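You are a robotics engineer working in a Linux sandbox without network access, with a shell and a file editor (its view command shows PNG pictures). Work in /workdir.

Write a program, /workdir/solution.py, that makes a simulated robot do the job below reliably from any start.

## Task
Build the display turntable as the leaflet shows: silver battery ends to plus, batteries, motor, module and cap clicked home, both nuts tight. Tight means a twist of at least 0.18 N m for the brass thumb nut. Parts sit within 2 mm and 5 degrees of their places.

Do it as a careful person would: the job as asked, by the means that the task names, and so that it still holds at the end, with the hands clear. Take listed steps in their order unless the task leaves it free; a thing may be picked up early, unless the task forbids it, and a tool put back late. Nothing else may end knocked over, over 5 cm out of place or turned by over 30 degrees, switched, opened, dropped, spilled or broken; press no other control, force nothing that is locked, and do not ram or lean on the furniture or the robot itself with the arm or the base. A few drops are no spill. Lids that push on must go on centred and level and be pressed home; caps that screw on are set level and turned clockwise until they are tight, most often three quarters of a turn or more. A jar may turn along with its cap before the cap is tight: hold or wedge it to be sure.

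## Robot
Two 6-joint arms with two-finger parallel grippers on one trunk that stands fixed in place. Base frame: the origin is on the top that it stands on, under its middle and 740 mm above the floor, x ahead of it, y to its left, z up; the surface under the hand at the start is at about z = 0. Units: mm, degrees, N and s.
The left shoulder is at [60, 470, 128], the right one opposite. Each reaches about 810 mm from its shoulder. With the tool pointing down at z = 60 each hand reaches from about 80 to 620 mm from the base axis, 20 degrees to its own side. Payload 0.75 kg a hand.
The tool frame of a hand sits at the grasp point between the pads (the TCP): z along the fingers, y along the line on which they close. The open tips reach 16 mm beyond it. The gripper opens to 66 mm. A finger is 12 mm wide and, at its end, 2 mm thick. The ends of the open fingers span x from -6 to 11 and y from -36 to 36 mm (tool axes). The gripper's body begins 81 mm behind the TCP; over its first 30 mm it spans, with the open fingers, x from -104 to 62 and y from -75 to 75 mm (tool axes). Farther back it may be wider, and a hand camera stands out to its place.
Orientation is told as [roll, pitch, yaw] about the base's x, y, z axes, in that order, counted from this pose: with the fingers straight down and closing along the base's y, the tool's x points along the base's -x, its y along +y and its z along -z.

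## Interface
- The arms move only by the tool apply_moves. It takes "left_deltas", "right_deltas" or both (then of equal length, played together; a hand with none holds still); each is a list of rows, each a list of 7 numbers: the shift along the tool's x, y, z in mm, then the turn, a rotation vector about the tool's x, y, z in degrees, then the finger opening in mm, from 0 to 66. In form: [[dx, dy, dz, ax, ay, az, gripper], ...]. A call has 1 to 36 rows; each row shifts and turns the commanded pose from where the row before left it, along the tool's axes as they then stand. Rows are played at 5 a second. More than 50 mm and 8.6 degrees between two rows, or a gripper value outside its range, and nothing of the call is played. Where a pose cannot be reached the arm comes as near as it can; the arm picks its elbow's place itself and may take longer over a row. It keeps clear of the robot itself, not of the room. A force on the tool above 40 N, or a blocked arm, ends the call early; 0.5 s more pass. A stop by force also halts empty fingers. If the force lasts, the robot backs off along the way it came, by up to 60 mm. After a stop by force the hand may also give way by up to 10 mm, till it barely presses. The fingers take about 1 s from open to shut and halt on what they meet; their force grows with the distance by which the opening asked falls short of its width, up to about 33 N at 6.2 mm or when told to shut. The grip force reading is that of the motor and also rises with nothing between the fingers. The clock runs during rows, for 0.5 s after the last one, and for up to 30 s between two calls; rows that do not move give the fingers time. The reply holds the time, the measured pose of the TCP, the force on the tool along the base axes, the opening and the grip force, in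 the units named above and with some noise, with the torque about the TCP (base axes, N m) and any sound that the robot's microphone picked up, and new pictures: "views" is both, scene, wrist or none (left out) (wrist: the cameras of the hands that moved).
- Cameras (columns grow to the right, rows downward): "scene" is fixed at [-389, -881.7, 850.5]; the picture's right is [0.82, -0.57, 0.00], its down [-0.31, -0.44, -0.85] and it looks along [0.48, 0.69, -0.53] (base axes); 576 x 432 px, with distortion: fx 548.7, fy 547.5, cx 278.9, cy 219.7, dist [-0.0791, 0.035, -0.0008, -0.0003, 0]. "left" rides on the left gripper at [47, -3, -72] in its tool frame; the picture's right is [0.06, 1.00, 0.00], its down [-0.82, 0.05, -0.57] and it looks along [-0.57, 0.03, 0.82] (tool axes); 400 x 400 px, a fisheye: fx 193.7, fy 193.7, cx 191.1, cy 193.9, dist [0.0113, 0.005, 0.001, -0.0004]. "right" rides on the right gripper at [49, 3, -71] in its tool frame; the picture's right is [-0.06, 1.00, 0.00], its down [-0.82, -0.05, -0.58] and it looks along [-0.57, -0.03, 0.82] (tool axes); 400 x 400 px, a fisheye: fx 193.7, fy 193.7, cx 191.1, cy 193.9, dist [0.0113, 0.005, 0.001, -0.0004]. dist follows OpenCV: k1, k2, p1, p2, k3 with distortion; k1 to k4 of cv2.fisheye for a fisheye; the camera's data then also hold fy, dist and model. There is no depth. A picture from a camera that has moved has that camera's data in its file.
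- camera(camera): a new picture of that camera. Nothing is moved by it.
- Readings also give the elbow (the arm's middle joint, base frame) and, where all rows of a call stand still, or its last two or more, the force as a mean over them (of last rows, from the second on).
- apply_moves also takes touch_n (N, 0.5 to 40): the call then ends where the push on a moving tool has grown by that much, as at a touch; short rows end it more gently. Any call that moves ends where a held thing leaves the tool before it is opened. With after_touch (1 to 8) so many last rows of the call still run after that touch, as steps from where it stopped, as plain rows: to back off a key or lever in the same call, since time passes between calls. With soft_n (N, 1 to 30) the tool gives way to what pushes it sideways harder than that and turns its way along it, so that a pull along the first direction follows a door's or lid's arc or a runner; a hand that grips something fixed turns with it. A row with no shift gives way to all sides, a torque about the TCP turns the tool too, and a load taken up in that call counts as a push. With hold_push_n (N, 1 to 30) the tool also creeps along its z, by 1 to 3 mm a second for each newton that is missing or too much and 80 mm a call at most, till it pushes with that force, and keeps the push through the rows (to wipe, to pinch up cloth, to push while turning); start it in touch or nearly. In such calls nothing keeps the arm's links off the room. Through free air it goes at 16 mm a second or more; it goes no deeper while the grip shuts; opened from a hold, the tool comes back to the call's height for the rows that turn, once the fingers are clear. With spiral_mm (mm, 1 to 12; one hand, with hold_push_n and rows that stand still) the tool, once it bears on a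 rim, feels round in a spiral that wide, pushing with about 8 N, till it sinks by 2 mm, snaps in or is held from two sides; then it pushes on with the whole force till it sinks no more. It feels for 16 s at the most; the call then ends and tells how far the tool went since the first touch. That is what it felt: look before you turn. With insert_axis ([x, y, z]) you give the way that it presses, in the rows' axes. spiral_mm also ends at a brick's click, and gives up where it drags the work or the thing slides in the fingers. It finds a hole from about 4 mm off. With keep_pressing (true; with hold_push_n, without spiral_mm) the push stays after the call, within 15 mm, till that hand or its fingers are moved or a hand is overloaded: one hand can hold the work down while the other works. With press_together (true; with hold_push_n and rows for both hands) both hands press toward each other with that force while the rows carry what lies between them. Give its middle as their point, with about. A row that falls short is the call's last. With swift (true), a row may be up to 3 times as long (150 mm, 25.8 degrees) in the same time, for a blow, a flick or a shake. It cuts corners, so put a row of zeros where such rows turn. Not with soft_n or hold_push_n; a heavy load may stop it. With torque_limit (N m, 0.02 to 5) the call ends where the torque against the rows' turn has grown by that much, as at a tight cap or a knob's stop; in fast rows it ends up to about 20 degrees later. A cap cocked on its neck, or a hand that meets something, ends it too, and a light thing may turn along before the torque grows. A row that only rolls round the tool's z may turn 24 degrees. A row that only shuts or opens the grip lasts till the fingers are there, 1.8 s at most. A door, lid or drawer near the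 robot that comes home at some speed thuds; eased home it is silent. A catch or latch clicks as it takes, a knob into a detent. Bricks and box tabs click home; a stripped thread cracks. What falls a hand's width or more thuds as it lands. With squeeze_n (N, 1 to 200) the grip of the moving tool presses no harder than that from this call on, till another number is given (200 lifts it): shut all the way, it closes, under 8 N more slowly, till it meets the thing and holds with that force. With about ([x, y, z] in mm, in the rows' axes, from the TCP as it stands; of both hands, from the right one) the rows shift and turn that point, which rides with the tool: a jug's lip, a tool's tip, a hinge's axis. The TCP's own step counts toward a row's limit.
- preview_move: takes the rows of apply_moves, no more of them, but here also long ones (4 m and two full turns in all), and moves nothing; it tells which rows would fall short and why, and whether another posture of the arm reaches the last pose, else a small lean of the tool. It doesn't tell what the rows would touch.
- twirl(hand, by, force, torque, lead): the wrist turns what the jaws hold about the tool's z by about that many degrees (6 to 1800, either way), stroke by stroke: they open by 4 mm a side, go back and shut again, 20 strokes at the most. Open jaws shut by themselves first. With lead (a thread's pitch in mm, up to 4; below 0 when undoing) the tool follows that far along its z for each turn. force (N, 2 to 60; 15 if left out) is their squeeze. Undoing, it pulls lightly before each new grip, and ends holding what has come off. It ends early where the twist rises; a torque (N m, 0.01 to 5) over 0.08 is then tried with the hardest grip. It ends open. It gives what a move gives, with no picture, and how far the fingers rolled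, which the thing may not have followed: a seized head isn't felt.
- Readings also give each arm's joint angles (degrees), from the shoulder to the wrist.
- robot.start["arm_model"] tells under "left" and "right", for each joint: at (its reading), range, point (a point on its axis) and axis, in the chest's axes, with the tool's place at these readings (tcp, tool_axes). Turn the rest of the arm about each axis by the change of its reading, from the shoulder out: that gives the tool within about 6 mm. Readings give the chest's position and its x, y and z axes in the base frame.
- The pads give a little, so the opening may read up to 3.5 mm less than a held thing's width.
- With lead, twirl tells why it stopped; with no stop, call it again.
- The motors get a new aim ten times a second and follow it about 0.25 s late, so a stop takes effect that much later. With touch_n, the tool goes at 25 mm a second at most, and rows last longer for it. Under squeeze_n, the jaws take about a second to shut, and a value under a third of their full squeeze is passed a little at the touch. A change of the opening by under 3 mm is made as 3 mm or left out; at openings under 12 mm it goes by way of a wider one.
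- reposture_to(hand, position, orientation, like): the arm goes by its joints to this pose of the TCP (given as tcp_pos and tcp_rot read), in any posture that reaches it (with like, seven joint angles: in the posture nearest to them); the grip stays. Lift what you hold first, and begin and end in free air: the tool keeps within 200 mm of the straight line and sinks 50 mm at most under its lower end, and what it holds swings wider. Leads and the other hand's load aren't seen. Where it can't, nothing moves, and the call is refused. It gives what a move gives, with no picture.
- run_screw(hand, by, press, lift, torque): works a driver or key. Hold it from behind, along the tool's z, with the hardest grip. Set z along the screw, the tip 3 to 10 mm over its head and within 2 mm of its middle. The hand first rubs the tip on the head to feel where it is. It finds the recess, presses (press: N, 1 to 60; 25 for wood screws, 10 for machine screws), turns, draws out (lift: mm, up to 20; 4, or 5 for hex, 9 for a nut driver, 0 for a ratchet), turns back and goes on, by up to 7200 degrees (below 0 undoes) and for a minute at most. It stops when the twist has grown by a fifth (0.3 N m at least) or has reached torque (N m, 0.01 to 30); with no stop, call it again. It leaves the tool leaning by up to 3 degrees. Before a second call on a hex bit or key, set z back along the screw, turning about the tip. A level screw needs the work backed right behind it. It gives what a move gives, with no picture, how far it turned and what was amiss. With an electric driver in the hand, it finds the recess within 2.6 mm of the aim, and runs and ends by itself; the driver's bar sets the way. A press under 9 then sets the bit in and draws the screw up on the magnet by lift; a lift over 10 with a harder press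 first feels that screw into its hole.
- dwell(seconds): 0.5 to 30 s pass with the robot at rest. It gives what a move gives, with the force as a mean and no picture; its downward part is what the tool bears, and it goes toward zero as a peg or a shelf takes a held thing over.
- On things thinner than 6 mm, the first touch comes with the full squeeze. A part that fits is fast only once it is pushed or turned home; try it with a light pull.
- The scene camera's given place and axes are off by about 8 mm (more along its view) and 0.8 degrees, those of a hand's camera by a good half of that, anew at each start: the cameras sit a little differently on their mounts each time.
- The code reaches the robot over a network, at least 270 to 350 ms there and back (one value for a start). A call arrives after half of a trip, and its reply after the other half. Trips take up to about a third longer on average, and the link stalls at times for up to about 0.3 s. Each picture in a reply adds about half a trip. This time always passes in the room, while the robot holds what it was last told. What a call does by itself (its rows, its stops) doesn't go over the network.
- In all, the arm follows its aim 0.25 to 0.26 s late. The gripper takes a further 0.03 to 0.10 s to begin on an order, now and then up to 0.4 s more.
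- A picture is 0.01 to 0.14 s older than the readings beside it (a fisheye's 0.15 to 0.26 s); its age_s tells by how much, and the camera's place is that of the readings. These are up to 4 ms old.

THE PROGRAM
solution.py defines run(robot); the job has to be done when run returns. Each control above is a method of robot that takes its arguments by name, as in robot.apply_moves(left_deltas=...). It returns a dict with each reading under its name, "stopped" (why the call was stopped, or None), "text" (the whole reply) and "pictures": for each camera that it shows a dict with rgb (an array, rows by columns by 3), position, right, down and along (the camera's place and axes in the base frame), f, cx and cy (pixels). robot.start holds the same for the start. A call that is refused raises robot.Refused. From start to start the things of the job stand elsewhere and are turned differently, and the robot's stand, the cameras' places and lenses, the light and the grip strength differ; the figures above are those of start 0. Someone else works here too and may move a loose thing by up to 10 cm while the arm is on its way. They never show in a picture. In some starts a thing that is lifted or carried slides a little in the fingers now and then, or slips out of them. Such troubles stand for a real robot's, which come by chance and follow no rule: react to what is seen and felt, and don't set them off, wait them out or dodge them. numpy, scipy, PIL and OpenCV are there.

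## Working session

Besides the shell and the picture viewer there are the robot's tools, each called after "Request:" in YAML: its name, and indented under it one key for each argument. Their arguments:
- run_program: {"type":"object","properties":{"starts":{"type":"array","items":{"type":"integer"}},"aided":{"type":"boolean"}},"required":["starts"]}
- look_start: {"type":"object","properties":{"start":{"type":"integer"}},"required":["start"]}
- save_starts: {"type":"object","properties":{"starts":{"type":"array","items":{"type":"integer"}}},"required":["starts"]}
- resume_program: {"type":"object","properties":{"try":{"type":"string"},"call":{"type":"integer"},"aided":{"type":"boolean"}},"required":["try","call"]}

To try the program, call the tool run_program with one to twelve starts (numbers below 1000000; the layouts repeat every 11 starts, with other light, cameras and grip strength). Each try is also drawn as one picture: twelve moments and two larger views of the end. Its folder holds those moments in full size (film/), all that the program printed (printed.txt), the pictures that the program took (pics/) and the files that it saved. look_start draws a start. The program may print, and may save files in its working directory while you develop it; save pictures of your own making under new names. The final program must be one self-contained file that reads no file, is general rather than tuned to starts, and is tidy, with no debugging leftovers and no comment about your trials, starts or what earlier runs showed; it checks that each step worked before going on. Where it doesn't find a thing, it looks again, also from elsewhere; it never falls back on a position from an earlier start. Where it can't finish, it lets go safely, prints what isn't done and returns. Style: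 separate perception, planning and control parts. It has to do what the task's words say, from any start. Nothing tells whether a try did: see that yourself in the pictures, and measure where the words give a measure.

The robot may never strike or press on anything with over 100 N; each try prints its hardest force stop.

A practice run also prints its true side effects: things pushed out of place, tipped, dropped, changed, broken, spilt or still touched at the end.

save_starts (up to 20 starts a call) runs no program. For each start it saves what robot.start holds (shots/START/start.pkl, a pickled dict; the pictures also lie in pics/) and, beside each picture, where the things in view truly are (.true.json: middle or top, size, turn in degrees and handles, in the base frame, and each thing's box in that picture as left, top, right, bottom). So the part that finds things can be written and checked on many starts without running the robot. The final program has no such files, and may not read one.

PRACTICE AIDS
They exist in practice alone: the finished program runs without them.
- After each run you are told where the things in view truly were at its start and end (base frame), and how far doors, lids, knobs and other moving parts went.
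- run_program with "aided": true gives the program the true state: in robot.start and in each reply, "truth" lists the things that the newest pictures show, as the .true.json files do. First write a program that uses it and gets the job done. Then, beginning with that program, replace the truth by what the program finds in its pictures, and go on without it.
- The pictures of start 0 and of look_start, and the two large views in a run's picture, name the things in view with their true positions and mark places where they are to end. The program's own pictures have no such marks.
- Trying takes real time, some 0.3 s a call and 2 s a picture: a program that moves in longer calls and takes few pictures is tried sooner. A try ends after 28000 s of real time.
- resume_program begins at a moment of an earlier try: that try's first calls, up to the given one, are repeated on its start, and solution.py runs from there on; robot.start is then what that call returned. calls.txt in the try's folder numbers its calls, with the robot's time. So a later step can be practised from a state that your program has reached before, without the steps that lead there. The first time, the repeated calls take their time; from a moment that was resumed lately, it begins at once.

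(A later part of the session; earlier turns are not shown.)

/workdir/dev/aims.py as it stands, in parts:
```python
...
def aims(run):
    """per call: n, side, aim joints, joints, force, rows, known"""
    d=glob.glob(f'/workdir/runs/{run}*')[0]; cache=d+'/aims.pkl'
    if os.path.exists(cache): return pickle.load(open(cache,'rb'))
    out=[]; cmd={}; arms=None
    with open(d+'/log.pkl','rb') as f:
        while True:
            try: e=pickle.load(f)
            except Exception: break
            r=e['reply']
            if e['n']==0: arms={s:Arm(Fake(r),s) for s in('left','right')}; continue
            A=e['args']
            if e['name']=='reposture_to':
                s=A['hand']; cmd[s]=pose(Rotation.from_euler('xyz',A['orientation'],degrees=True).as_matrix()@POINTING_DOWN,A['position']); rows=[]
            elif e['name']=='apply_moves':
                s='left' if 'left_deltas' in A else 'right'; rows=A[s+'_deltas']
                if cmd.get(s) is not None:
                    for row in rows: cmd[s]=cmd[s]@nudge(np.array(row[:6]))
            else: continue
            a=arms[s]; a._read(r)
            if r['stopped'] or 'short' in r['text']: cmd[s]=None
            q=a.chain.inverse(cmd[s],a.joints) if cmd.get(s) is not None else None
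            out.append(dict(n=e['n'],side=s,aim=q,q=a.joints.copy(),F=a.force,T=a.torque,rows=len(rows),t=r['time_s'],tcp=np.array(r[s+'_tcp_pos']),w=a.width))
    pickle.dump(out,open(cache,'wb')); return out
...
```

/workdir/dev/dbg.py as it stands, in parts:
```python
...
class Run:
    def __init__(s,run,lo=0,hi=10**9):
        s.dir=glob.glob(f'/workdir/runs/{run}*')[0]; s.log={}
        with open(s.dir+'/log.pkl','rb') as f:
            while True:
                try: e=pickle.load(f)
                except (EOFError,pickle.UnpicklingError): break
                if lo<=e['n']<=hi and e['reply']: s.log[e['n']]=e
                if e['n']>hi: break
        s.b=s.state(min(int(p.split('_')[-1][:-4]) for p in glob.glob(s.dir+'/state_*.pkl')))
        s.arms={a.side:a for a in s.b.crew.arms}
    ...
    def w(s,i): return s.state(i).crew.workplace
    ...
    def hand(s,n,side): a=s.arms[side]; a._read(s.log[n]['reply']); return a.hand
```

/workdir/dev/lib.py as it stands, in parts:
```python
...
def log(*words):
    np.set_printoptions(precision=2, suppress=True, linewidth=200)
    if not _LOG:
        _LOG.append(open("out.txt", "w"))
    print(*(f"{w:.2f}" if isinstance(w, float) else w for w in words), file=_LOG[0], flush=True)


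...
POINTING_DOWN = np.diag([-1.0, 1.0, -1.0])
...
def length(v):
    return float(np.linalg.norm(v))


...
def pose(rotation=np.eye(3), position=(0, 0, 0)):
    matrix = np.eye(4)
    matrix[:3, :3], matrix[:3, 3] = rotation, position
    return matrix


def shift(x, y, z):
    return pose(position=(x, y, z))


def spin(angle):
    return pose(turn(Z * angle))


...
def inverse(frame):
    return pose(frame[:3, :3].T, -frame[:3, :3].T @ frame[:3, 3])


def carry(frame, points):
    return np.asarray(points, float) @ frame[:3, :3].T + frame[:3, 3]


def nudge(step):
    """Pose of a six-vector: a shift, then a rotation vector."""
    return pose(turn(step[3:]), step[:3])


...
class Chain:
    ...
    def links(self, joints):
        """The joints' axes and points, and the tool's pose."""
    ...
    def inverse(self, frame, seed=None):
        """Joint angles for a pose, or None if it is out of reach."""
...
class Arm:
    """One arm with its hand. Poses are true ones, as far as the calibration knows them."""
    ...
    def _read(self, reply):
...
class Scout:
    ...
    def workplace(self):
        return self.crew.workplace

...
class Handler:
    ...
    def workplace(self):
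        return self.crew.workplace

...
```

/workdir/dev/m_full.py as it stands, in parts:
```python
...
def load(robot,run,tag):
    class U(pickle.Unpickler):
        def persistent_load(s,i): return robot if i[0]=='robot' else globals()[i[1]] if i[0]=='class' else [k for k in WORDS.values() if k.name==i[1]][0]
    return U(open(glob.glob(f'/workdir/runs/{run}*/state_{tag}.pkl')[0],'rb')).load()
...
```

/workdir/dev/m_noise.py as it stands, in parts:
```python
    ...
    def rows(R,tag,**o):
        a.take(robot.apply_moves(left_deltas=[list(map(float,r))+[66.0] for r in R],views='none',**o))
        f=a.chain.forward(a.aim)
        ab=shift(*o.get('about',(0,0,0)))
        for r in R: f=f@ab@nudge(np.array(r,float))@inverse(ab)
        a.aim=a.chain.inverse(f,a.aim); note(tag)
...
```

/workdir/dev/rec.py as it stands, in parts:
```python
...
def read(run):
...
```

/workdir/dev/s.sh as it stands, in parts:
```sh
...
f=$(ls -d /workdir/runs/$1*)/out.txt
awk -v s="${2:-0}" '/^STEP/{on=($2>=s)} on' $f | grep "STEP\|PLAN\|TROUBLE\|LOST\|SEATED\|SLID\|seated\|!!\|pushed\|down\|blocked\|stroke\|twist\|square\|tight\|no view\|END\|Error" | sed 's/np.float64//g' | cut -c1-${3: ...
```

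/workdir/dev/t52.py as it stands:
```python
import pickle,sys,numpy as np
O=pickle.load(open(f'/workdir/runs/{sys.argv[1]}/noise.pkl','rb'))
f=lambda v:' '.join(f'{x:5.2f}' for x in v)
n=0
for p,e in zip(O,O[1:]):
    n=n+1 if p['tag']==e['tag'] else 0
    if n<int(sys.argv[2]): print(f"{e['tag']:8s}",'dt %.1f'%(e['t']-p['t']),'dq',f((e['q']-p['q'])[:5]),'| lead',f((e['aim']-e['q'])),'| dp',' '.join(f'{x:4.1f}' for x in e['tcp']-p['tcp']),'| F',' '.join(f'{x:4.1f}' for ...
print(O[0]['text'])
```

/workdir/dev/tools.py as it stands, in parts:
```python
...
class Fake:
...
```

```bash
cd /workdir; awk '/^STEP/{on=($2==5)} on' runs/032_start14/out.txt | grep -v "lower" | head -32 | sed 's/np.float64//g' | cut -c1-200; sed -n 140,319p src/30_perception.py
```

```text
STEP 5 yellow gear call 377 sim 694.00 wall 411.37 cpu 36.94
  inspect right [('yellow gear', [207.2, -180.7, 9.8], 0, (0.75))]
PLAN yellow gear right 0.19 0.00 False
  track [-0.04  0.    0.1   0.28 -0.42  0.  ] 0.74 0.74 129
  track [-0.08  0.06 -0.24  0.16 -0.02  0.  ] 0.57 0.57 100
  miss [-0.91 -0.26 -0.11] [-0.06 -2.73  1.05]
  closed 12.40 28.70 [-0.68 -0.62  2.64]
  inhand [-0.04  0.05  0.01  0.23 -0.38  0.01] 0.53 [-0.03  0.06  0.04  0.73 -0.56  0.12] 0.53 88
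    pic 388 held [ 0.34  0.01 21.39] tilt 1.04 w 12.40 [([206.0, -179.0, 17.0], 0)] 
  inhand [ 0.6   0.12 -0.54  0.14  0.43 -0.02] 0.53 [ 1.38  0.31 -1.95  0.11  0.54 -0.3 ] 0.58 89
    pic 389 held [ 1.02  0.11 20.86] tilt 1.20 w 12.40 [([205.0, -179.0, 49.0], 1)] 
  inhand [ 0.57  0.04 -0.5   0.22  0.58  0.  ] 0.48 [ 1.5   0.34 -2.16  0.11  0.98 -0.36] 0.53 88
    pic 390 held [ 1.01  0.02 20.91] tilt 0.93 w 12.40 [([311.0, -94.0, 97.0], 1)] ERR right yellow gear| 0.01 -1.09 -0.17 0.95 -0.55
  chassis [-0.03 -0.3   0.07  0.01  0.   -0.1 ] 0.63 270
  inhand [ 0.46 -0.17 -0.36  0.36  0.37  0.06] 0.46 [ 1.7   0.38 -2.43 -0.14  0.98 -0.42] 0.55 87
  SLID
    pic 394 held [ 2.21  0.42 18.98] tilt 1.29 w 12.40 [([310.0, -95.0, 76.0], 1)] ERR right yellow gear| -1.09 -1.44 0.92 1.78 0.25
  at [-0.03  1.87 18.25]
  down 17.17 
  inhand [ 0.01 -0.01  0.01  0.08  0.26 -0.  ] 0.56 [-0.01 -0.01  0.04  0.19  0.37 -0.01] 0.56 91
    pic 405 held [ 2.25  0.4  18.99] tilt 0.64 w 12.40 [([314.0, -89.0, 92.0], 0)] ERR right yellow gear| -1.29 -1.64 1.41 2.07 0.28
  chassis [ 0.13  0.1   0.01 -0.   -0.01  0.07] 0.66 252
  inhand [ 0.04  0.   -0.1   0.09  0.05  0.  ] 0.55 [ 0.13  0.01 -0.27  0.19  0.07  0.02] 0.55 91
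    pic 409 held [ 2.26  0.41 18.88] tilt 0.33 w 12.20 [([314.0, -92.0, 78.0], 0)] ERR right yellow gear| -1.40 -1.50 1.57 2.01 0.45
  at [-0.64  0.91 17.28]
  down 17.04 
  inhand [ 0.07 -0.02  0.01  0.1   0.42 -0.  ] 0.58 [ 0.05 -0.01  0.02  0.21  0.63 -0.02] 0.59 91
    pic 419 held [ 2.33  0.39 18.99] tilt 1.09 w 12.20 [([314.0, -89.0, 90.0], 1)] ERR right yellow gear| -1.28 -1.97 1.77 2.35 0.11
  chassis [-0.05  0.09  0.04  0.    0.01  0.01] 0.66 244
  inhand [ 0.05 -0.01 -0.01  0.07  0.21 -0.  ] 0.56 [ 0.03 -0.    0.02  0.1   0.3  -0.  ] 0.56 91
    pic 423 held [ 2.28  0.4  18.97] tilt 0.75 w 12.20 [([316.0, -91.0, 79.0], 0)] ERR right yellow gear| -1.91 -1.75 1.20 2.48 0.76
  at [-0.27  0.25 17.25]
            back = inverse(place)
            seen[seen] = ~hider.hides(carry(back, picture.eye), carry(back, points[seen]), 1.2)
    return [column[seen] for column in contour]


def edge_equations(contour, frame, picture, reach, grain=0.0):
    """Offsets of the picture's edges from the contour, their weights and their Jacobian.

    Its columns are the pose's six-vector, and a swelling of the outline by light and shade.
    """
    points, tangents, outward = contour[:3]
    to_camera = inverse(picture.camera) @ frame
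    local = carry(to_camera, points)
    pixels = picture.pixels(local)
    slopes = np.stack([picture.pixels(local + 0.1 * axis) - pixels
                       for axis in to_camera[:3, :3].T], -1) * 10
    along = unit(np.einsum("nij,nj->ni", slopes, tangents))
    normals = np.c_[-along[:, 1], along[:, 0]]
    blur = max(0.5, round(2 * grain * picture.focal[0] / length(local.mean(0))) / 2)
    offsets, weights = picture.edges_near(pixels, normals, reach, blur)
    pull = np.einsum("ni,nij->nj", normals, slopes)
    swell = np.linalg.norm(pull, axis=1) * np.sign((pull * outward).sum(1))
    return offsets, weights, np.c_[pull, np.cross(points, pull) * RAD, swell]


def fit_shape(shape, guess, pictures, spread, reaches=(3, 2, 1.4, 1, 0.8), hiders=(), start=None,
              pivot=None):
    """Moves a shape from a guess onto the edges in the pictures.

    `spread` is how far the guess may be off, along and about its own axes or those of a pivot.
    """
    frame = guess if start is None else start
    offset = np.eye(4) if pivot is None else inverse(pivot) @ guess
    to_pivot = np.kron(np.eye(2), offset[:3, :3])
    to_pivot[:3, 3:] = np.cross(offset[:3, 3], offset[:3, :3].T).T * RAD
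    prior = to_pivot.T / np.square(spread, dtype=float) @ to_pivot
    information, found = np.zeros((6, 6)), np.zeros(0)
    for reach in reaches:
        contours = [(visible_contour(shape, frame, p, hiders), p) for p in pictures]
        contours = [(contour, p) for contour, p in contours if len(contour[0]) > 5]
        if not contours:
            return Fit(frame, 0.0, np.zeros((6, 6)), 0)
        for _ in range(2):
            offsets, found, jacobian = map(np.concatenate, zip(
                *(edge_equations(contour, frame, p, reach, shape.grain) for contour, p in contours)))
            weighted = jacobian.T * found / max(reach, 1) ** 2
            normal = weighted @ jacobian
            weighted = weighted[:6] - np.outer(normal[6, :6], weighted[6]) / (normal[6, 6] + shape.swell ** -2)
            information = weighted @ jacobian[:, :6]
            back = np.kron(np.eye(2), frame[:3, :3].T @ guess[:3, :3])
            step = np.linalg.solve(information + back @ prior @ back.T,
                                   weighted @ offsets - back @ prior @ gap(guess, frame))
            frame = frame @ nudge(step)
    return Fit(frame, float(found.mean()), information, len(found))


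def chassis_guesses(picture):
    """Rough poses of the chassis: a dark deck in a pale surround, with a teal socket."""
    scale = 2.5
    points, pixels = picture.plan((350, 20), (560, 760), DECK, scale)
    rgb, clear = cv2.remap(picture.rgb, pixels, None, cv2.INTER_LINEAR), picture.shows(pixels)
    if clear.sum() < 2000:
        return []
    tone = np.log(rgb.astype(np.float32) + 8)
    bright = tone.mean(2)
    dark = np.clip((np.percentile(bright[clear], 70) - 0.22 - bright) / 0.15, -1, 1) * clear
    teal = tone[..., 1] - tone[..., 0]
    teal = cv2.GaussianBlur(np.clip((teal - cv2.medianBlur(np.uint8(np.clip(
        teal * 100 + 128, 0, 255)), 15) / np.float32(100) + 1.28) / 0.15, 0, 1) * clear, (0, 0), 3)
    grid = np.stack(np.meshgrid(*[(np.arange(121) - 60) * scale] * 2, indexing="ij"), -1)
    guesses = []
    for yaw in range(0, 360, 8):
        local = grid @ turn(Z * yaw)[:2, :2]
        beyond = (abs(local) - (75, 95)).max(-1)
        deck = np.float32((beyond < 0) & (beyond > -35)) - ((beyond > 0) & (beyond < 25))
        socket = np.float32((abs(local - (53, 19.5)) < (12, 18)).all(-1))
        score = (cv2.filter2D(np.float32(dark), -1, deck / abs(deck).sum())
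                 + 2 * cv2.filter2D(np.float32(teal), -1, socket / socket.sum()))
        best = np.unravel_index(score.argmax(), score.shape)
        guesses.append((score[best], shift(*points[best][:2], 0) @ spin(yaw)))
    return [guess for _, guess in sorted(guesses, key=lambda item: -item[0])[:4]]


def search_chassis(picture, guesses):
    """The best fit of the chassis from rough guesses, or None."""
    fits = []
    for guess in guesses:
        for step in ((0, 0), (8, 0), (-8, 0), (0, 8), (0, -8)):
            fits.append(fit_shape(CHASSIS, guess @ shift(*step, 0), [picture], (30, 30, 10, 4, 4, 8),
                                  (7, 5, 4, 3, 2, 1.4, 1, 0.8)))
            if fits[-1].score > 0.62 and fits[-1].points > 250:
                return fits[-1]
    best = max(fits, key=lambda fit: fit.score * (fit.points > 250), default=None)
    return best if best and best.score > 0.5 and best.points > 250 else None


def commonest_tone(tones):
    hues = tones - tones.mean(1, keepdims=True)
    usual = np.median(hues, 0)
    for spread in (0.1, 0.05, 0.03, 0.03):
        weights = np.exp(-0.5 * np.square((hues - usual) / spread).sum(1)) + 1e-12
        usual = weights @ hues / weights.sum()
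    return weights @ tones / weights.sum()


class Calibration:
    """What an arm's readings are off by, learnt from pictures of the chassis and the fingers.

    The unknowns are the six joints' zeros, the camera's seat, and the chassis's x, y and yaw.
    """

    SPREAD = np.array([0.01, 1.0, 1.0, 3, 3, 3, 4, 4, 4, 0.4, 0.4, 0.4, 1e3, 1e3, 1e2])

    def __init__(self, chain, mount):
        self.chain, self.given_mount = chain, mount
        self.chassis_views, self.finger_views, self.mat_samples = [], [], []
        self.mat_tone = None
        self.adopt(np.zeros(15))

    def adopt(self, values):
        self.values = values
        self.zeros = values[:6]
        self.mount = self.given_mount @ nudge(values[6:12])
        self.chassis = shift(values[12], values[13], 0) @ spin(values[14])

    def hand(self, joints):
        return self.chain.forward(joints + self.zeros)

    @staticmethod
    def _whitener(fit, noise):
        """Weights for a fit's six-vector, given noise that the picture knows nothing of."""
        cover = np.linalg.inv(fit.information + 1e-6 * np.eye(6)) + np.diag(np.square(noise))
        return np.linalg.cholesky(np.linalg.inv(cover)).T

    def add_chassis(self, picture, fit):
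        if not self.chassis_views:
            self.adopt(np.r_[self.values[:12], fit.pose[:2, 3], heading(fit.pose[:3, 0])])
        self.chassis_views.append((picture.joints, inverse(picture.camera) @ fit.pose,
                                   self._whitener(fit, [0.2] * 3 + [0.06] * 3)))
        grid = itertools.product(np.linspace(-140, 140, 29), np.linspace(-300, 300, 61), [BOARD_TOP])
        around = [point for point in grid if abs(point[0]) > 90 or abs(point[1]) > 110]
        pixels = np.float32(picture.project(carry(fit.pose, around))[None])
        colours = cv2.remap(picture.rgb, pixels, None, cv2.INTER_LINEAR)[picture.shows(pixels)]
        self.mat_samples.append(np.log(colours + 4.0))
        self.mat_tone = commonest_tone(np.vstack(self.mat_samples))

    def add_fingers(self, picture, fit):
        self.finger_views.append((inverse(picture.camera) @ fit.pose,
                                  self._whitener(fit, [0.3] * 3 + [0.3] * 3)))

    def solve(self):
        def residuals(values):
            self.adopt(values)
            parts = [values / self.SPREAD]
            for joints, seen, weights in self.chassis_views:
                parts.append(weights @ gap(self.hand(joints) @ self.mount @ seen, self.chassis))
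            for seen, weights in self.finger_views:
                parts.append(weights @ gap(self.mount @ seen, np.eye(4)))
            return np.concatenate(parts)

        values = self.values
        for round_ in range(4):
            errors = residuals(values)
            slopes = np.stack([residuals(values + 1e-3 * way) - errors
                               for way in np.eye(len(values))], 1) / 1e-3
            weights = np.ones(len(errors))
            for _ in range(4 if round_ else 1):
                step = -np.linalg.solve(slopes.T * weights @ slopes, slopes.T * weights @ errors)
                weights[len(values):] = 1 / (1 + ((errors + slopes @ step)[len(values):] / 3) ** 2)
            values = values + step
        self.adopt(values)


def find_fingers(picture):
    """Where the fingers truly are before the camera, or None."""
    starts = [picture.hand @ shift(x, y, 0) for x in (0, 4, -4) for y in (0, 4, -4)]
    fits = [fit_shape(picture.fingers, picture.hand, [picture], (5, 5, 5, 0.5, 0.5, 0.5),
                      (6, 4, 3, 2, 1.4, 1), start=start) for start in starts]
    best = max(fits, key=lambda fit: fit.score)
    return best if best.score > 0.5 else None
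```

```bash
cd /workdir/dev; cat > t53.py <<'EOF'
from dbg import *
import sys,re
np.set_printoptions(precision=1,suppress=True,linewidth=200)
for run in sys.argv[1:]:
    txt=open(glob.glob(f'/workdir/runs/{run}*')[0]+'/out.txt').read().replace('np.float64','')
    R=Run(run); 
    ch=[t for t in R.log[0]['reply'].get('truth',[]) if 'chassis' in t['name']]
    if not ch: print(run,'no truth'); continue
    T=inverse(R.b.crew.workplace.mat); T=shift(*ch[0]['centre'][:2],0)@spin(ch[0]['yaw']+90)@T
    last=None; contact=False; kind=None; print('==',run)
    for l in txt.splitlines():
        if l.startswith('PLAN'): last=None; kind=l.split(' left')[0].split(' right')[0][5:]; side='left' if ' left ' in l else 'right'
        if 'lower' in l: contact=True
        m=re.match(r'\s+pic (\d+) held \[(.*?)\].*? \[\(\[(.*?)\], (\d+)\)',l)
        if m:
            n=int(m[1]); c=np.array(eval(m[3])); h=T@R.hand(n,side); loc=carry(inverse(h),c); est=np.array(m[2].split(),float)
            if last is not None and not contact and length(loc-last[0])>1.9: print(kind,side,n,'true change',loc-last[0],'est change',est-last[1],'tilt',last[2],m[4])
            last=loc,est,m[4]; contact=False
EOF
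python3 t53.py 029_start14 029_start17 030_start11 030_start12 030_start13 030_start17 031_start11 032_start11 032_start12 032_start13 032_start14 032_start15 032_start17 2>&1 | tail -70
```

```text
029_start14 no truth
029_start17 no truth
030_start11 no truth
030_start12 no truth
== 030_start13
battery left 56 true change [ 1.7  1.2 -0.3] est change [ 0.   0.  -0.1] tilt 31 32
030_start17 no truth
Traceback (most recent call last):
  File "/workdir/dev/t53.py", line 5, in <module>
    txt=open(glob.glob(f'/workdir/runs/{run}*')[0]+'/out.txt').read().replace('np.float64','')
        ~~~~^^^^^^^^^^^^^^^^^^^^^^^^^^^^^^^^^^^^^^^^^^^^^^^^^^
FileNotFoundError: [Errno 2] No such file or directory: '/workdir/runs/031_start11/out.txt'
```

```bash
cd /workdir/dev; python3 - <<'EOF'
s=open('t53.py').read()
s=s.replace("ch=[t for t in R.log[0]['reply'].get('truth',[]) if 'chassis' in t['name']]","ch=[t for e in R.log.values() for t in (e['reply'].get('truth') or []) if 'chassis' in t['name']]")
open('t53.py','w').write(s)
EOF
python3 t53.py 029_start14 029_start17 030_start11 030_start12 030_start13 030_start17 032_start11 032_start12 032_start13 032_start14 032_start15 032_start17 2>&1 | tail -70; cd ..; grep -c SLID runs/03[02]*/out.txt
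```

```text
nut right 2115 true change [  2.3  -3.2 -14.1] est change [-0.1  0.  -0.1] tilt 0 1
nut right 2128 true change [  3.2  -3.1 -13.7] est change [ 0.1  0.1 -0.1] tilt 0 1
nut right 2141 true change [  4.5  -5.  -14.3] est change [ 0.1  0.  -0. ] tilt 0 1
nut right 2155 true change [  3.6  -2.2 -14.5] est change [-0.1  0.   0.1] tilt 0 2
nut right 2168 true change [  1.6  -3.6 -13.5] est change [0. 0. 0.] tilt 0 2
nut right 2181 true change [  4.2  -3.3 -13.6] est change [-0.  0.  0.] tilt 0 2
nut right 2194 true change [  2.7  -3.3 -13.6] est change [-0. -0.  0.] tilt 0 2
nut right 2208 true change [  4.9  -5.4 -14.1] est change [ 0.1 -0.   0.1] tilt 0 2
nut right 2221 true change [  3.9  -6.3 -13.9] est change [ 0.1  0.  -0. ] tilt 0 3
nut right 2234 true change [  1.9  -6.1 -14.2] est change [ 0.  -0.   0.1] tilt 0 3
nut right 2247 true change [  1.8  -2.1 -13.9] est change [-0.   0.1 -0.1] tilt 0 3
nut right 2260 true change [  3.9  -1.9 -13.8] est change [-0. -0.  0.] tilt 0 3
nut right 2274 true change [  4.1  -1.2 -13.7] est change [-0.1 -0.1  0. ] tilt 0 2
nut right 2287 true change [  5.2  -1.8 -14.5] est change [-0.1 -0.2  0.1] tilt 0 2
nut right 2300 true change [  4.6  -5.9 -14. ] est change [-0. -0.  0.] tilt 0 3
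nut right 2312 true change [  7.1  -7.3 -14.5] est change [-0.1  0.2  0.2] tilt 0 1
nut right 2357 true change [  4.4  -4.2 -14.6] est change [ 0.1  0.  -0.1] tilt 0 2
nut right 2370 true change [  3.1  -3.7 -14.7] est change [ 0.   0.1 -0.1] tilt 0 1
nut right 2383 true change [  2.6  -5.8 -13.8] est change [0.  0.1 0. ] tilt 0 2
nut right 2396 true change [  3.3  -2.4 -13.9] est change [ 0.   0.  -0.1] tilt 0 2
nut right 2409 true change [  0.9  -3.8 -13.9] est change [ 0.1  0.  -0.1] tilt 0 2
nut right 2423 true change [  3.7  -3.1 -15. ] est change [ 0. -0. -0.] tilt 0 2
nut right 2436 true change [  0.2  -3.2 -13.7] est change [ 0.1 -0.  -0. ] tilt 0 2
nut right 2449 true change [  2.2  -5.9 -14. ] est change [ 0.  0. -0.] tilt 0 2
nut right 2462 true change [  1.3  -6.7 -14.2] est change [ 0.  0. -0.] tilt 0 2
nut right 2475 true change [ -0.7  -5.2 -14.1] est change [ 0.1 -0.  -0.1] tilt 0 2
nut right 2488 true change [ -0.9  -5.1 -14. ] est change [ 0. -0. -0.] tilt 0 2
nut right 2501 true change [  0.2  -2.2 -14.1] est change [ 0.1  0.  -0. ] tilt 0 2
nut right 2514 true change [  2.6  -2.8 -13.9] est change [ 0.   0.  -0.1] tilt 0 3
nut right 2527 true change [  2.9  -3.2 -14.3] est change [-0. -0.  0.] tilt 0 3
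nut right 2540 true change [  4.2  -6.4 -14.7] est change [ 0. -0. -0.] tilt 0 3
nut right 2552 true change [  2.7  -7.5 -14.1] est change [-0.   0.1  0.1] tilt 0 4
nut right 2595 true change [  2.7  -4.6 -14.2] est change [0. 0. 0.] tilt 0 0
nut right 2608 true change [  2.4  -5.1 -14.6] est change [ 0.1  0.1 -0. ] tilt 0 1
nut right 2622 true change [  1.6  -6.7 -13.9] est change [ 0.1  0.  -0.1] tilt 0 1
nut right 2635 true change [  2.6  -4.4 -14.1] est change [ 0.1  0.  -0.1] tilt 0 1
nut right 2649 true change [  0.6  -6.  -13.6] est change [ 0.1 -0.  -0. ] tilt 0 1
nut right 2665 true change [  0.8  -4.8 -14.7] est change [ 0.1  0.  -0. ] tilt 0 1
nut right 2678 true change [ -0.8  -3.6 -13.2] est change [ 0.1  0.  -0. ] tilt 0 1
nut right 2692 true change [  0.7  -5.7 -14.8] est change [ 0.1  0.  -0.1] tilt 0 1
nut right 2706 true change [ -0.7  -8.1 -13.9] est change [ 0.   0.  -0.1] tilt 0 1
nut right 2720 true change [ -1.9  -6.7 -13.6] est change [ 0.1  0.  -0.1] tilt 0 0
nut right 2733 true change [ -2.9  -5.6 -12.8] est change [ 0.1  0.  -0.1] tilt 0 1
nut right 2747 true change [ -3.   -3.5 -13.5] est change [ 0.1  0.  -0.1] tilt 0 1
nut right 2761 true change [ -0.5  -3.3 -13.9] est change [ 0.1  0.  -0.1] tilt 0 2
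nut right 2775 true change [  1.3  -4.9 -15.3] est change [ 0.1  0.  -0.1] tilt 0 1
nut right 2788 true change [  0.7  -6.8 -14.8] est change [ 0.1  0.  -0.1] tilt 0 2
nut right 2800 true change [  0.1  -9.9 -14.8] est change [ 0.1 -0.1 -0.1] tilt 0 3
== 030_start11
030_start12 no truth
== 030_start13
battery left 56 true change [ 1.7  1.2 -0.3] est change [ 0.   0.  -0.1] tilt 31 32
== 030_start17
battery left 95 true change [-0.4  0.8 -1.7] est change [-0.   0.1 -0.1] tilt 9 10
== 032_start11
032_start12 no truth
== 032_start13
module left 219 true change [-0.9  2.1  0.4] est change [ 0.  -0.1 -0.1] tilt 29 2
== 032_start14
red gear right 566 true change [ 1.8 -0.1  1.8] est change [ 0.2  0.1 -0.3] tilt 15 2
top plate left 1051 true change [ 0.5 -1.   1.8] est change [ 0.  -0.  -0.1] tilt 0 2
ball left 1557 true change [ 23.4 -20.2  -3.7] est change [-0.3  0.1 -0.2] tilt 0 1
cap right 1679 true change [ 1.9  0.6 -0.5] est change [-0.1  0.2 -0.2] tilt 0 1
032_start15 no truth
== 032_start17
ball left 1280 true change [ 0.9 -0.1 -1.7] est change [ 0.4 -0.2  0.2] tilt 2 3
ball right 1564 true change [-32.2 -54.    6.6] est change [ 2.9  0.  -2.1] tilt 67 19
ball right 1588 true change [ 1.7 -0.6 -5.6] est change [ 0.7  1.  -2.8] tilt 19 19
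ball right 1601 true change [ 3.   0.1 -4.8] est change [1.3 0.3 0.3] tilt 19 19
ball right 1613 true change [2.7 0.  1.7] est change [1.6 0.3 0.6] tilt 19 19
runs/030_start11/out.txt:0
runs/030_start12/out.txt:0
runs/030_start13/out.txt:0
runs/030_start17/out.txt:2
runs/032_start11/out.txt:0
runs/032_start12/out.txt:0
runs/032_start13/out.txt:3
runs/032_start14/out.txt:3
runs/032_start15/out.txt:1
runs/032_start17/out.txt:13
```

```bash
cd /workdir/dev; python3 t52.py 033_start17 30 | grep "4x.25" | tail -9 | cut -c1-120; cat > t54.py <<'EOF'
from dbg import *
import sys
d=glob.glob(f'/workdir/runs/{sys.argv[1]}*')[0]; side=sys.argv[2]
E=[]
with open(d+'/log.pkl','rb') as f:
    while True:
        try: e=pickle.load(f)
        except Exception: break
        if e['n']==0: a=Arm(Fake(e['reply']),side); continue
        A=e['args']
        if (e['name']=='reposture_to' and A['hand']==side) or (e['name']=='apply_moves' and side+'_deltas' in A):
            a._read(e['reply']); E.append((e['name'],A,a.joints.copy(),e['reply']['stopped']))
V={'exact':lambda r:r,'t.1':lambda r:np.r_[r[:3].round(1),r[3:]],'t.1r.1':lambda r:r.round(1),'t.1r.01':lambda r:np.r_[r[:3].round(1),r[3:].round(2)],
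   'trunc t':lambda r:np.r_[np.trunc(r[:3]*10)/10,r[3:]],'trunc both':lambda r:np.trunc(r*10)/10}
for name,fn in V.items():
    cmd=None; L=[]
    for nm,A,q,st in E:
        if nm=='reposture_to': cmd=pose(Rotation.from_euler('xyz',A['orientation'],degrees=True).as_matrix()@POINTING_DOWN,A['position'])
        elif cmd is not None:
            for row in A[side+'_deltas']: cmd=cmd@nudge(fn(np.array(row[:6],float)))
        if st: cmd=None
        if cmd is not None:
            s=a.chain.inverse(cmd,q)
            if s is not None: L.append(s-q)
    L=np.array(L); n=len(L)//4
    print(f'{name:10s}',*[np.median(L[i*n:(i+1)*n],0).round(1) for i in range(4)])
EOF
python3 t54.py 032_start13 right; python3 t54.py 032_start14 left
```

```text
4x.25mm  dt 1.8 dq -0.04 -0.04  0.31  0.08 -0.21 | lead -0.07 -0.40  0.28 -0.02 -0.65 -0.07 | dp -0.3  0.4 -1.3 | F  1.4
4x.25mm  dt 1.9 dq  0.00 -0.04  0.15 -0.02 -0.25 | lead -0.07 -0.36  0.30 -0.00 -0.59 -0.07 | dp  0.2 -0.2 -0.5 | F  1.2
4x.25mm  dt 1.8 dq -0.01  0.04  0.13  0.02 -0.03 | lead -0.06 -0.38  0.34 -0.02 -0.74 -0.16 | dp -0.2  0.3 -1.0 | F  0.2
4x.25mm  dt 1.8 dq -0.00  0.06 -0.01 -0.00 -0.05 | lead -0.06 -0.43  0.53 -0.02 -0.88 -0.15 | dp  0.2 -0.2 -0.4 | F  0.4
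4x.25mm  dt 1.9 dq -0.04  0.06  0.03 -0.00 -0.09 | lead -0.02 -0.48  0.67 -0.02 -0.97 -0.11 | dp  0.4  0.0 -0.6 | F  1.1
4x.25mm  dt 1.8 dq  0.06  0.01  0.24 -0.06 -0.17 | lead -0.08 -0.47  0.60  0.04 -0.99 -0.18 | dp -0.4  0.1 -1.3 | F  2.5
4x.25mm  dt 1.9 dq -0.04 -0.03  0.20  0.06 -0.24 | lead -0.04 -0.42  0.57 -0.02 -0.93 -0.14 | dp  0.1  0.0 -0.8 | F  1.2
4x.25mm  dt 1.8 dq -0.00  0.05  0.06  0.02  0.03 | lead -0.04 -0.46  0.68 -0.04 -1.14 -0.13 | dp -0.2  0.2 -0.7 | F  0.8
4x.25mm  dt 1.9 dq  0.01 -0.04  0.23 -0.02 -0.33 | lead -0.05 -0.40  0.62 -0.02 -1.00 -0.15 | dp  0.1 -0.2 -0.9 | F  1.4
exact      [ 0.2 -0.8 -0.2  0.2  0.1 -0.2] [ 0.3 -0.6 -0.7  0.4  0.3 -0.3] [ 0.3 -0.3 -1.1  0.7  0.6 -0.5] [ 0.4 -0.2 -1.3  0.9  0.7 -0.7]
t.1        [ 0.3 -0.8 -0.   0.2 -0.1 -0.1] [ 0.2 -0.7 -0.   0.4 -0.1 -0.4] [ 0.  -0.8  0.   0.7 -0.1 -0.7] [-0.1 -0.7 -0.1  0.9 -0.  -1.1]
t.1r.1     [ 0.5 -0.8 -0.1  0.3 -0.2  1.4] [ 0.4 -0.8 -0.5  0.4 -0.1  0.8] [ 0.6 -0.3 -1.7  0.3  0.5 -1.6] [ 1.1  0.1 -2.4 -0.9  0.6 -4.1]
t.1r.01    [ 0.3 -0.7 -0.1  0.2 -0.  -0.1] [ 0.3 -0.7 -0.1  0.2 -0.  -0. ] [ 0.3 -0.8 -0.1  0.2 -0.1 -0.1] [ 0.2 -0.8 -0.1  0.2 -0.  -0.1]
trunc t    [ 0.5 -1.6 -0.4  0.2  1.   0.1] [ 0.7 -1.7 -2.6  0.4  3.5  0. ] [ 0.7 -1.6 -4.5  0.7  5.3 -0.3] [ 0.4 -1.6 -6.1  0.9  6.9 -1. ]
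trunc both [-0.9 -2.7  0.9 -0.4 -3.4  2.1] [ -0.1  -9.4   9.5  -2.2 -11.8   5.7] [  1.6 -15.5  17.3  -8.2 -20.2  13.1] [  3.5 -22.   25.9 -15.  -28.8  20.7]
exact      [-0.  -0.7 -0.1  0.1 -0.1 -0.3] [ 0.  -1.9 -0.   0.1 -0.2 -0.3] [-0.  -2.2 -0.3  0.1  0.  -0.4] [-0.1 -1.2 -0.1  0.1 -0.  -0.3]
t.1        [-0.  -0.8 -0.2  0.1 -0.  -0.2] [ 0.1 -1.7 -0.3  0.1 -0.  -0.3] [ 0.  -2.1 -0.3  0.1 -0.  -0.3] [-0.1 -0.9 -0.3  0.1 -0.1 -0.2]
t.1r.1     [ 0.5 -1.8  1.3 -0.3 -1.6 -0.8] [ 0.4 -3.   2.   0.2 -2.2 -1.3] [-0.1 -3.5  2.1  1.5 -2.7 -0.7] [-0.3 -1.9  1.2  1.6 -2.8 -0.4]
t.1r.01    [ 0.  -0.7 -0.2 -0.  -0.  -0. ] [ 0.1 -1.7 -0.4 -0.  -0.1 -0. ] [ 0.  -1.9 -0.4 -0.  -0.  -0. ] [-0.1 -0.7 -0.3 -0.  -0.1  0. ]
trunc t    [ 0.4 -1.2 -1.   0.1  1.3  0.2] [ 0.2 -0.7 -3.9  0.1  3.1 -0.4] [ 0.4  0.8 -9.9  0.1  6.5 -0.3] [ 0.3 -0.8 -5.5  0.1  5.6  0.1]
trunc both [ 0.6 -4.1  2.9 -1.5 -2.9  1.1] [ 1.  -8.8  6.3 -1.4 -5.   0.1] [ 1.  -9.3  6.  -0.9 -4.7  0.2] [ 1.  -7.9  3.2 -0.8 -2.1  0.9]
```

```bash
cd /workdir/dev; sed -i 's/cmd\[s\]=cmd\[s\]@nudge(np.array(row\[:6\]))/cmd[s]=cmd[s]@nudge(np.r_[np.round(row[:3],1),np.round(row[3:6],2)])/' aims.py; rm -f ../runs/*/aims.pkl; cat > t55.py <<'EOF'
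from aims import *
np.set_printoptions(precision=2,suppress=True,linewidth=200)
for run in sys.argv[1:]:
  L=aims(run); R=Run(run,0,0)
  for side in('left','right'):
    a=R.arms[side]; E=[e for e in L if e['side']==side]; rows=[]
    for p,e in zip(E,E[1:]):
        if e['aim'] is None or p['aim'] is None or abs(e['F'][2])>5.5: continue
        ax,pts,tool=a.chain.links(e['q']); r=lambda v:length((v-pts[1])[:2])*np.sign((v-pts[1])@np.cross(ax[1],Z))
        rows.append(np.r_[e['aim']-e['q'],e['q']-p['q'],e['aim']-p['aim'],r(pts[2]),r(pts[4]),r(tool[:3,3]),e['rows']])
    A=np.array(rows); out=f'{run[4:]} {side:5s}'
    for k in range(6):
        m=(abs(A[:,6+k])>0.25)&(abs(A[:,6+k])<5)&(A[:,6+k]*A[:,12+k]>0)&(A[:,21]<9)
        if m.sum()<15: continue
        s=np.sign(A[m,6+k]); Xs=[np.ones(m.sum()),s]
        if k==1: Xs+=[(A[m,19]-430)/100,s*(A[m,19]-430)/100]
        if k==2: Xs+=[(A[m,19]-A[m,18]-280)/100]
        Xs=np.array(Xs).T; y=A[m,k]; w=np.ones(len(y))
        for _ in range(8): c=np.linalg.lstsq(Xs*w[:,None],y*w,rcond=None)[0]; w=1/np.sqrt(1+((y-Xs@c)/0.25)**2)
        out+=f' |j{k} '+' '.join(f'{x:5.2f}' for x in c)+f' ~{1.48*np.median(abs(y-Xs@c)):.2f}'
    print(out)
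EOF
python3 t55.py 029_start14 029_start17 030_start13 032_start12 032_start13 032_start14 032_start15 032_start17
```

```text
start14 left  |j0 -0.01  0.29 ~0.09 |j1 -1.10  0.66 -0.29  0.13 ~0.19 |j2 -0.70  0.33 -0.53 ~0.27 |j3 -0.01  0.01 ~0.14 |j4  0.03  0.02 ~0.27 |j5  0.01  0.22 ~0.15
start14 right
start17 left  |j0 -0.01  0.21 ~0.16 |j1 -1.07  0.62 -0.27  0.10 ~0.16 |j2 -0.55  0.35 -0.32 ~0.23 |j3 -0.01 -0.02 ~0.17 |j4 -0.06 -0.06 ~0.19 |j5 -0.01  0.15 ~0.18
start17 right |j0 -0.11  0.25 ~0.09 |j1 -0.91  0.63 -0.27  0.10 ~0.15 |j2 -0.74  0.32 -0.36 ~0.25 |j3  0.14 -0.00 ~0.17 |j4 -0.06 -0.00 ~0.25 |j5  0.02  0.14 ~0.18
start13 left  |j1 -1.06  0.64 -0.29  0.14 ~0.12 |j2 -0.65  0.38 -0.41 ~0.16 |j3  0.03 -0.03 ~0.16 |j4  0.02  0.07 ~0.20 |j5 -0.05  0.17 ~0.16
start13 right
start12 left  |j1 -1.22  0.73 -0.39  0.20 ~0.09 |j4  0.05 -0.01 ~0.14
start12 right
start13 left  |j1 -1.09  0.64 -0.28  0.12 ~0.14 |j2 -0.66  0.42 -0.35 ~0.24 |j3  0.03 -0.00 ~0.17 |j4  0.09  0.09 ~0.19 |j5  0.01  0.21 ~0.25
start13 right |j0  0.11  0.19 ~0.12 |j1 -1.17  0.62 -0.38  0.12 ~0.15 |j2 -0.50  0.34  0.31 ~0.23 |j3  0.16  0.03 ~0.12 |j4  0.07  0.02 ~0.20 |j5  0.03  0.15 ~0.14
start14 left  |j0  0.01  0.29 ~0.09 |j1 -1.08  0.68 -0.28  0.09 ~0.19 |j2 -0.70  0.35 -0.55 ~0.32 |j3  0.01 -0.06 ~0.15 |j4 -0.05 -0.03 ~0.27 |j5 -0.02  0.23 ~0.18
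start14 right |j0 -0.07  0.11 ~0.16 |j1 -1.08  0.61 -0.33  0.18 ~0.19 |j2 -0.56  0.31 -0.41 ~0.21 |j3  0.04 -0.10 ~0.13 |j4 -0.01  0.03 ~0.21 |j5 -0.07  0.10 ~0.23
start15 left  |j0 -0.01  0.18 ~0.10 |j1 -1.08  0.58 -0.31  0.12 ~0.13 |j2 -0.63  0.44 -0.25 ~0.19 |j3  0.01 -0.02 ~0.14 |j4  0.01  0.07 ~0.21 |j5  0.02  0.23 ~0.20
start15 right |j1 -1.02  0.67 -0.24  0.12 ~0.12 |j2 -0.62  0.40 -0.49 ~0.23 |j3  0.05 -0.10 ~0.15 |j4  0.01  0.06 ~0.18 |j5 -0.13  0.22 ~0.17
start17 left  |j0  0.01  0.25 ~0.10 |j1 -1.08  0.63 -0.33  0.13 ~0.17 |j2 -0.66  0.34 -0.47 ~0.29 |j3  0.02 -0.00 ~0.18 |j4 -0.04 -0.00 ~0.28 |j5 -0.01  0.11 ~0.16
start17 right |j0 -0.03  0.17 ~0.13 |j1 -1.06  0.61 -0.27  0.11 ~0.16 |j2 -0.50  0.35 -0.02 ~0.19 |j3 -0.07 -0.06 ~0.19 |j4 -0.06  0.01 ~0.22 |j5 -0.02  0.14 ~0.19
```

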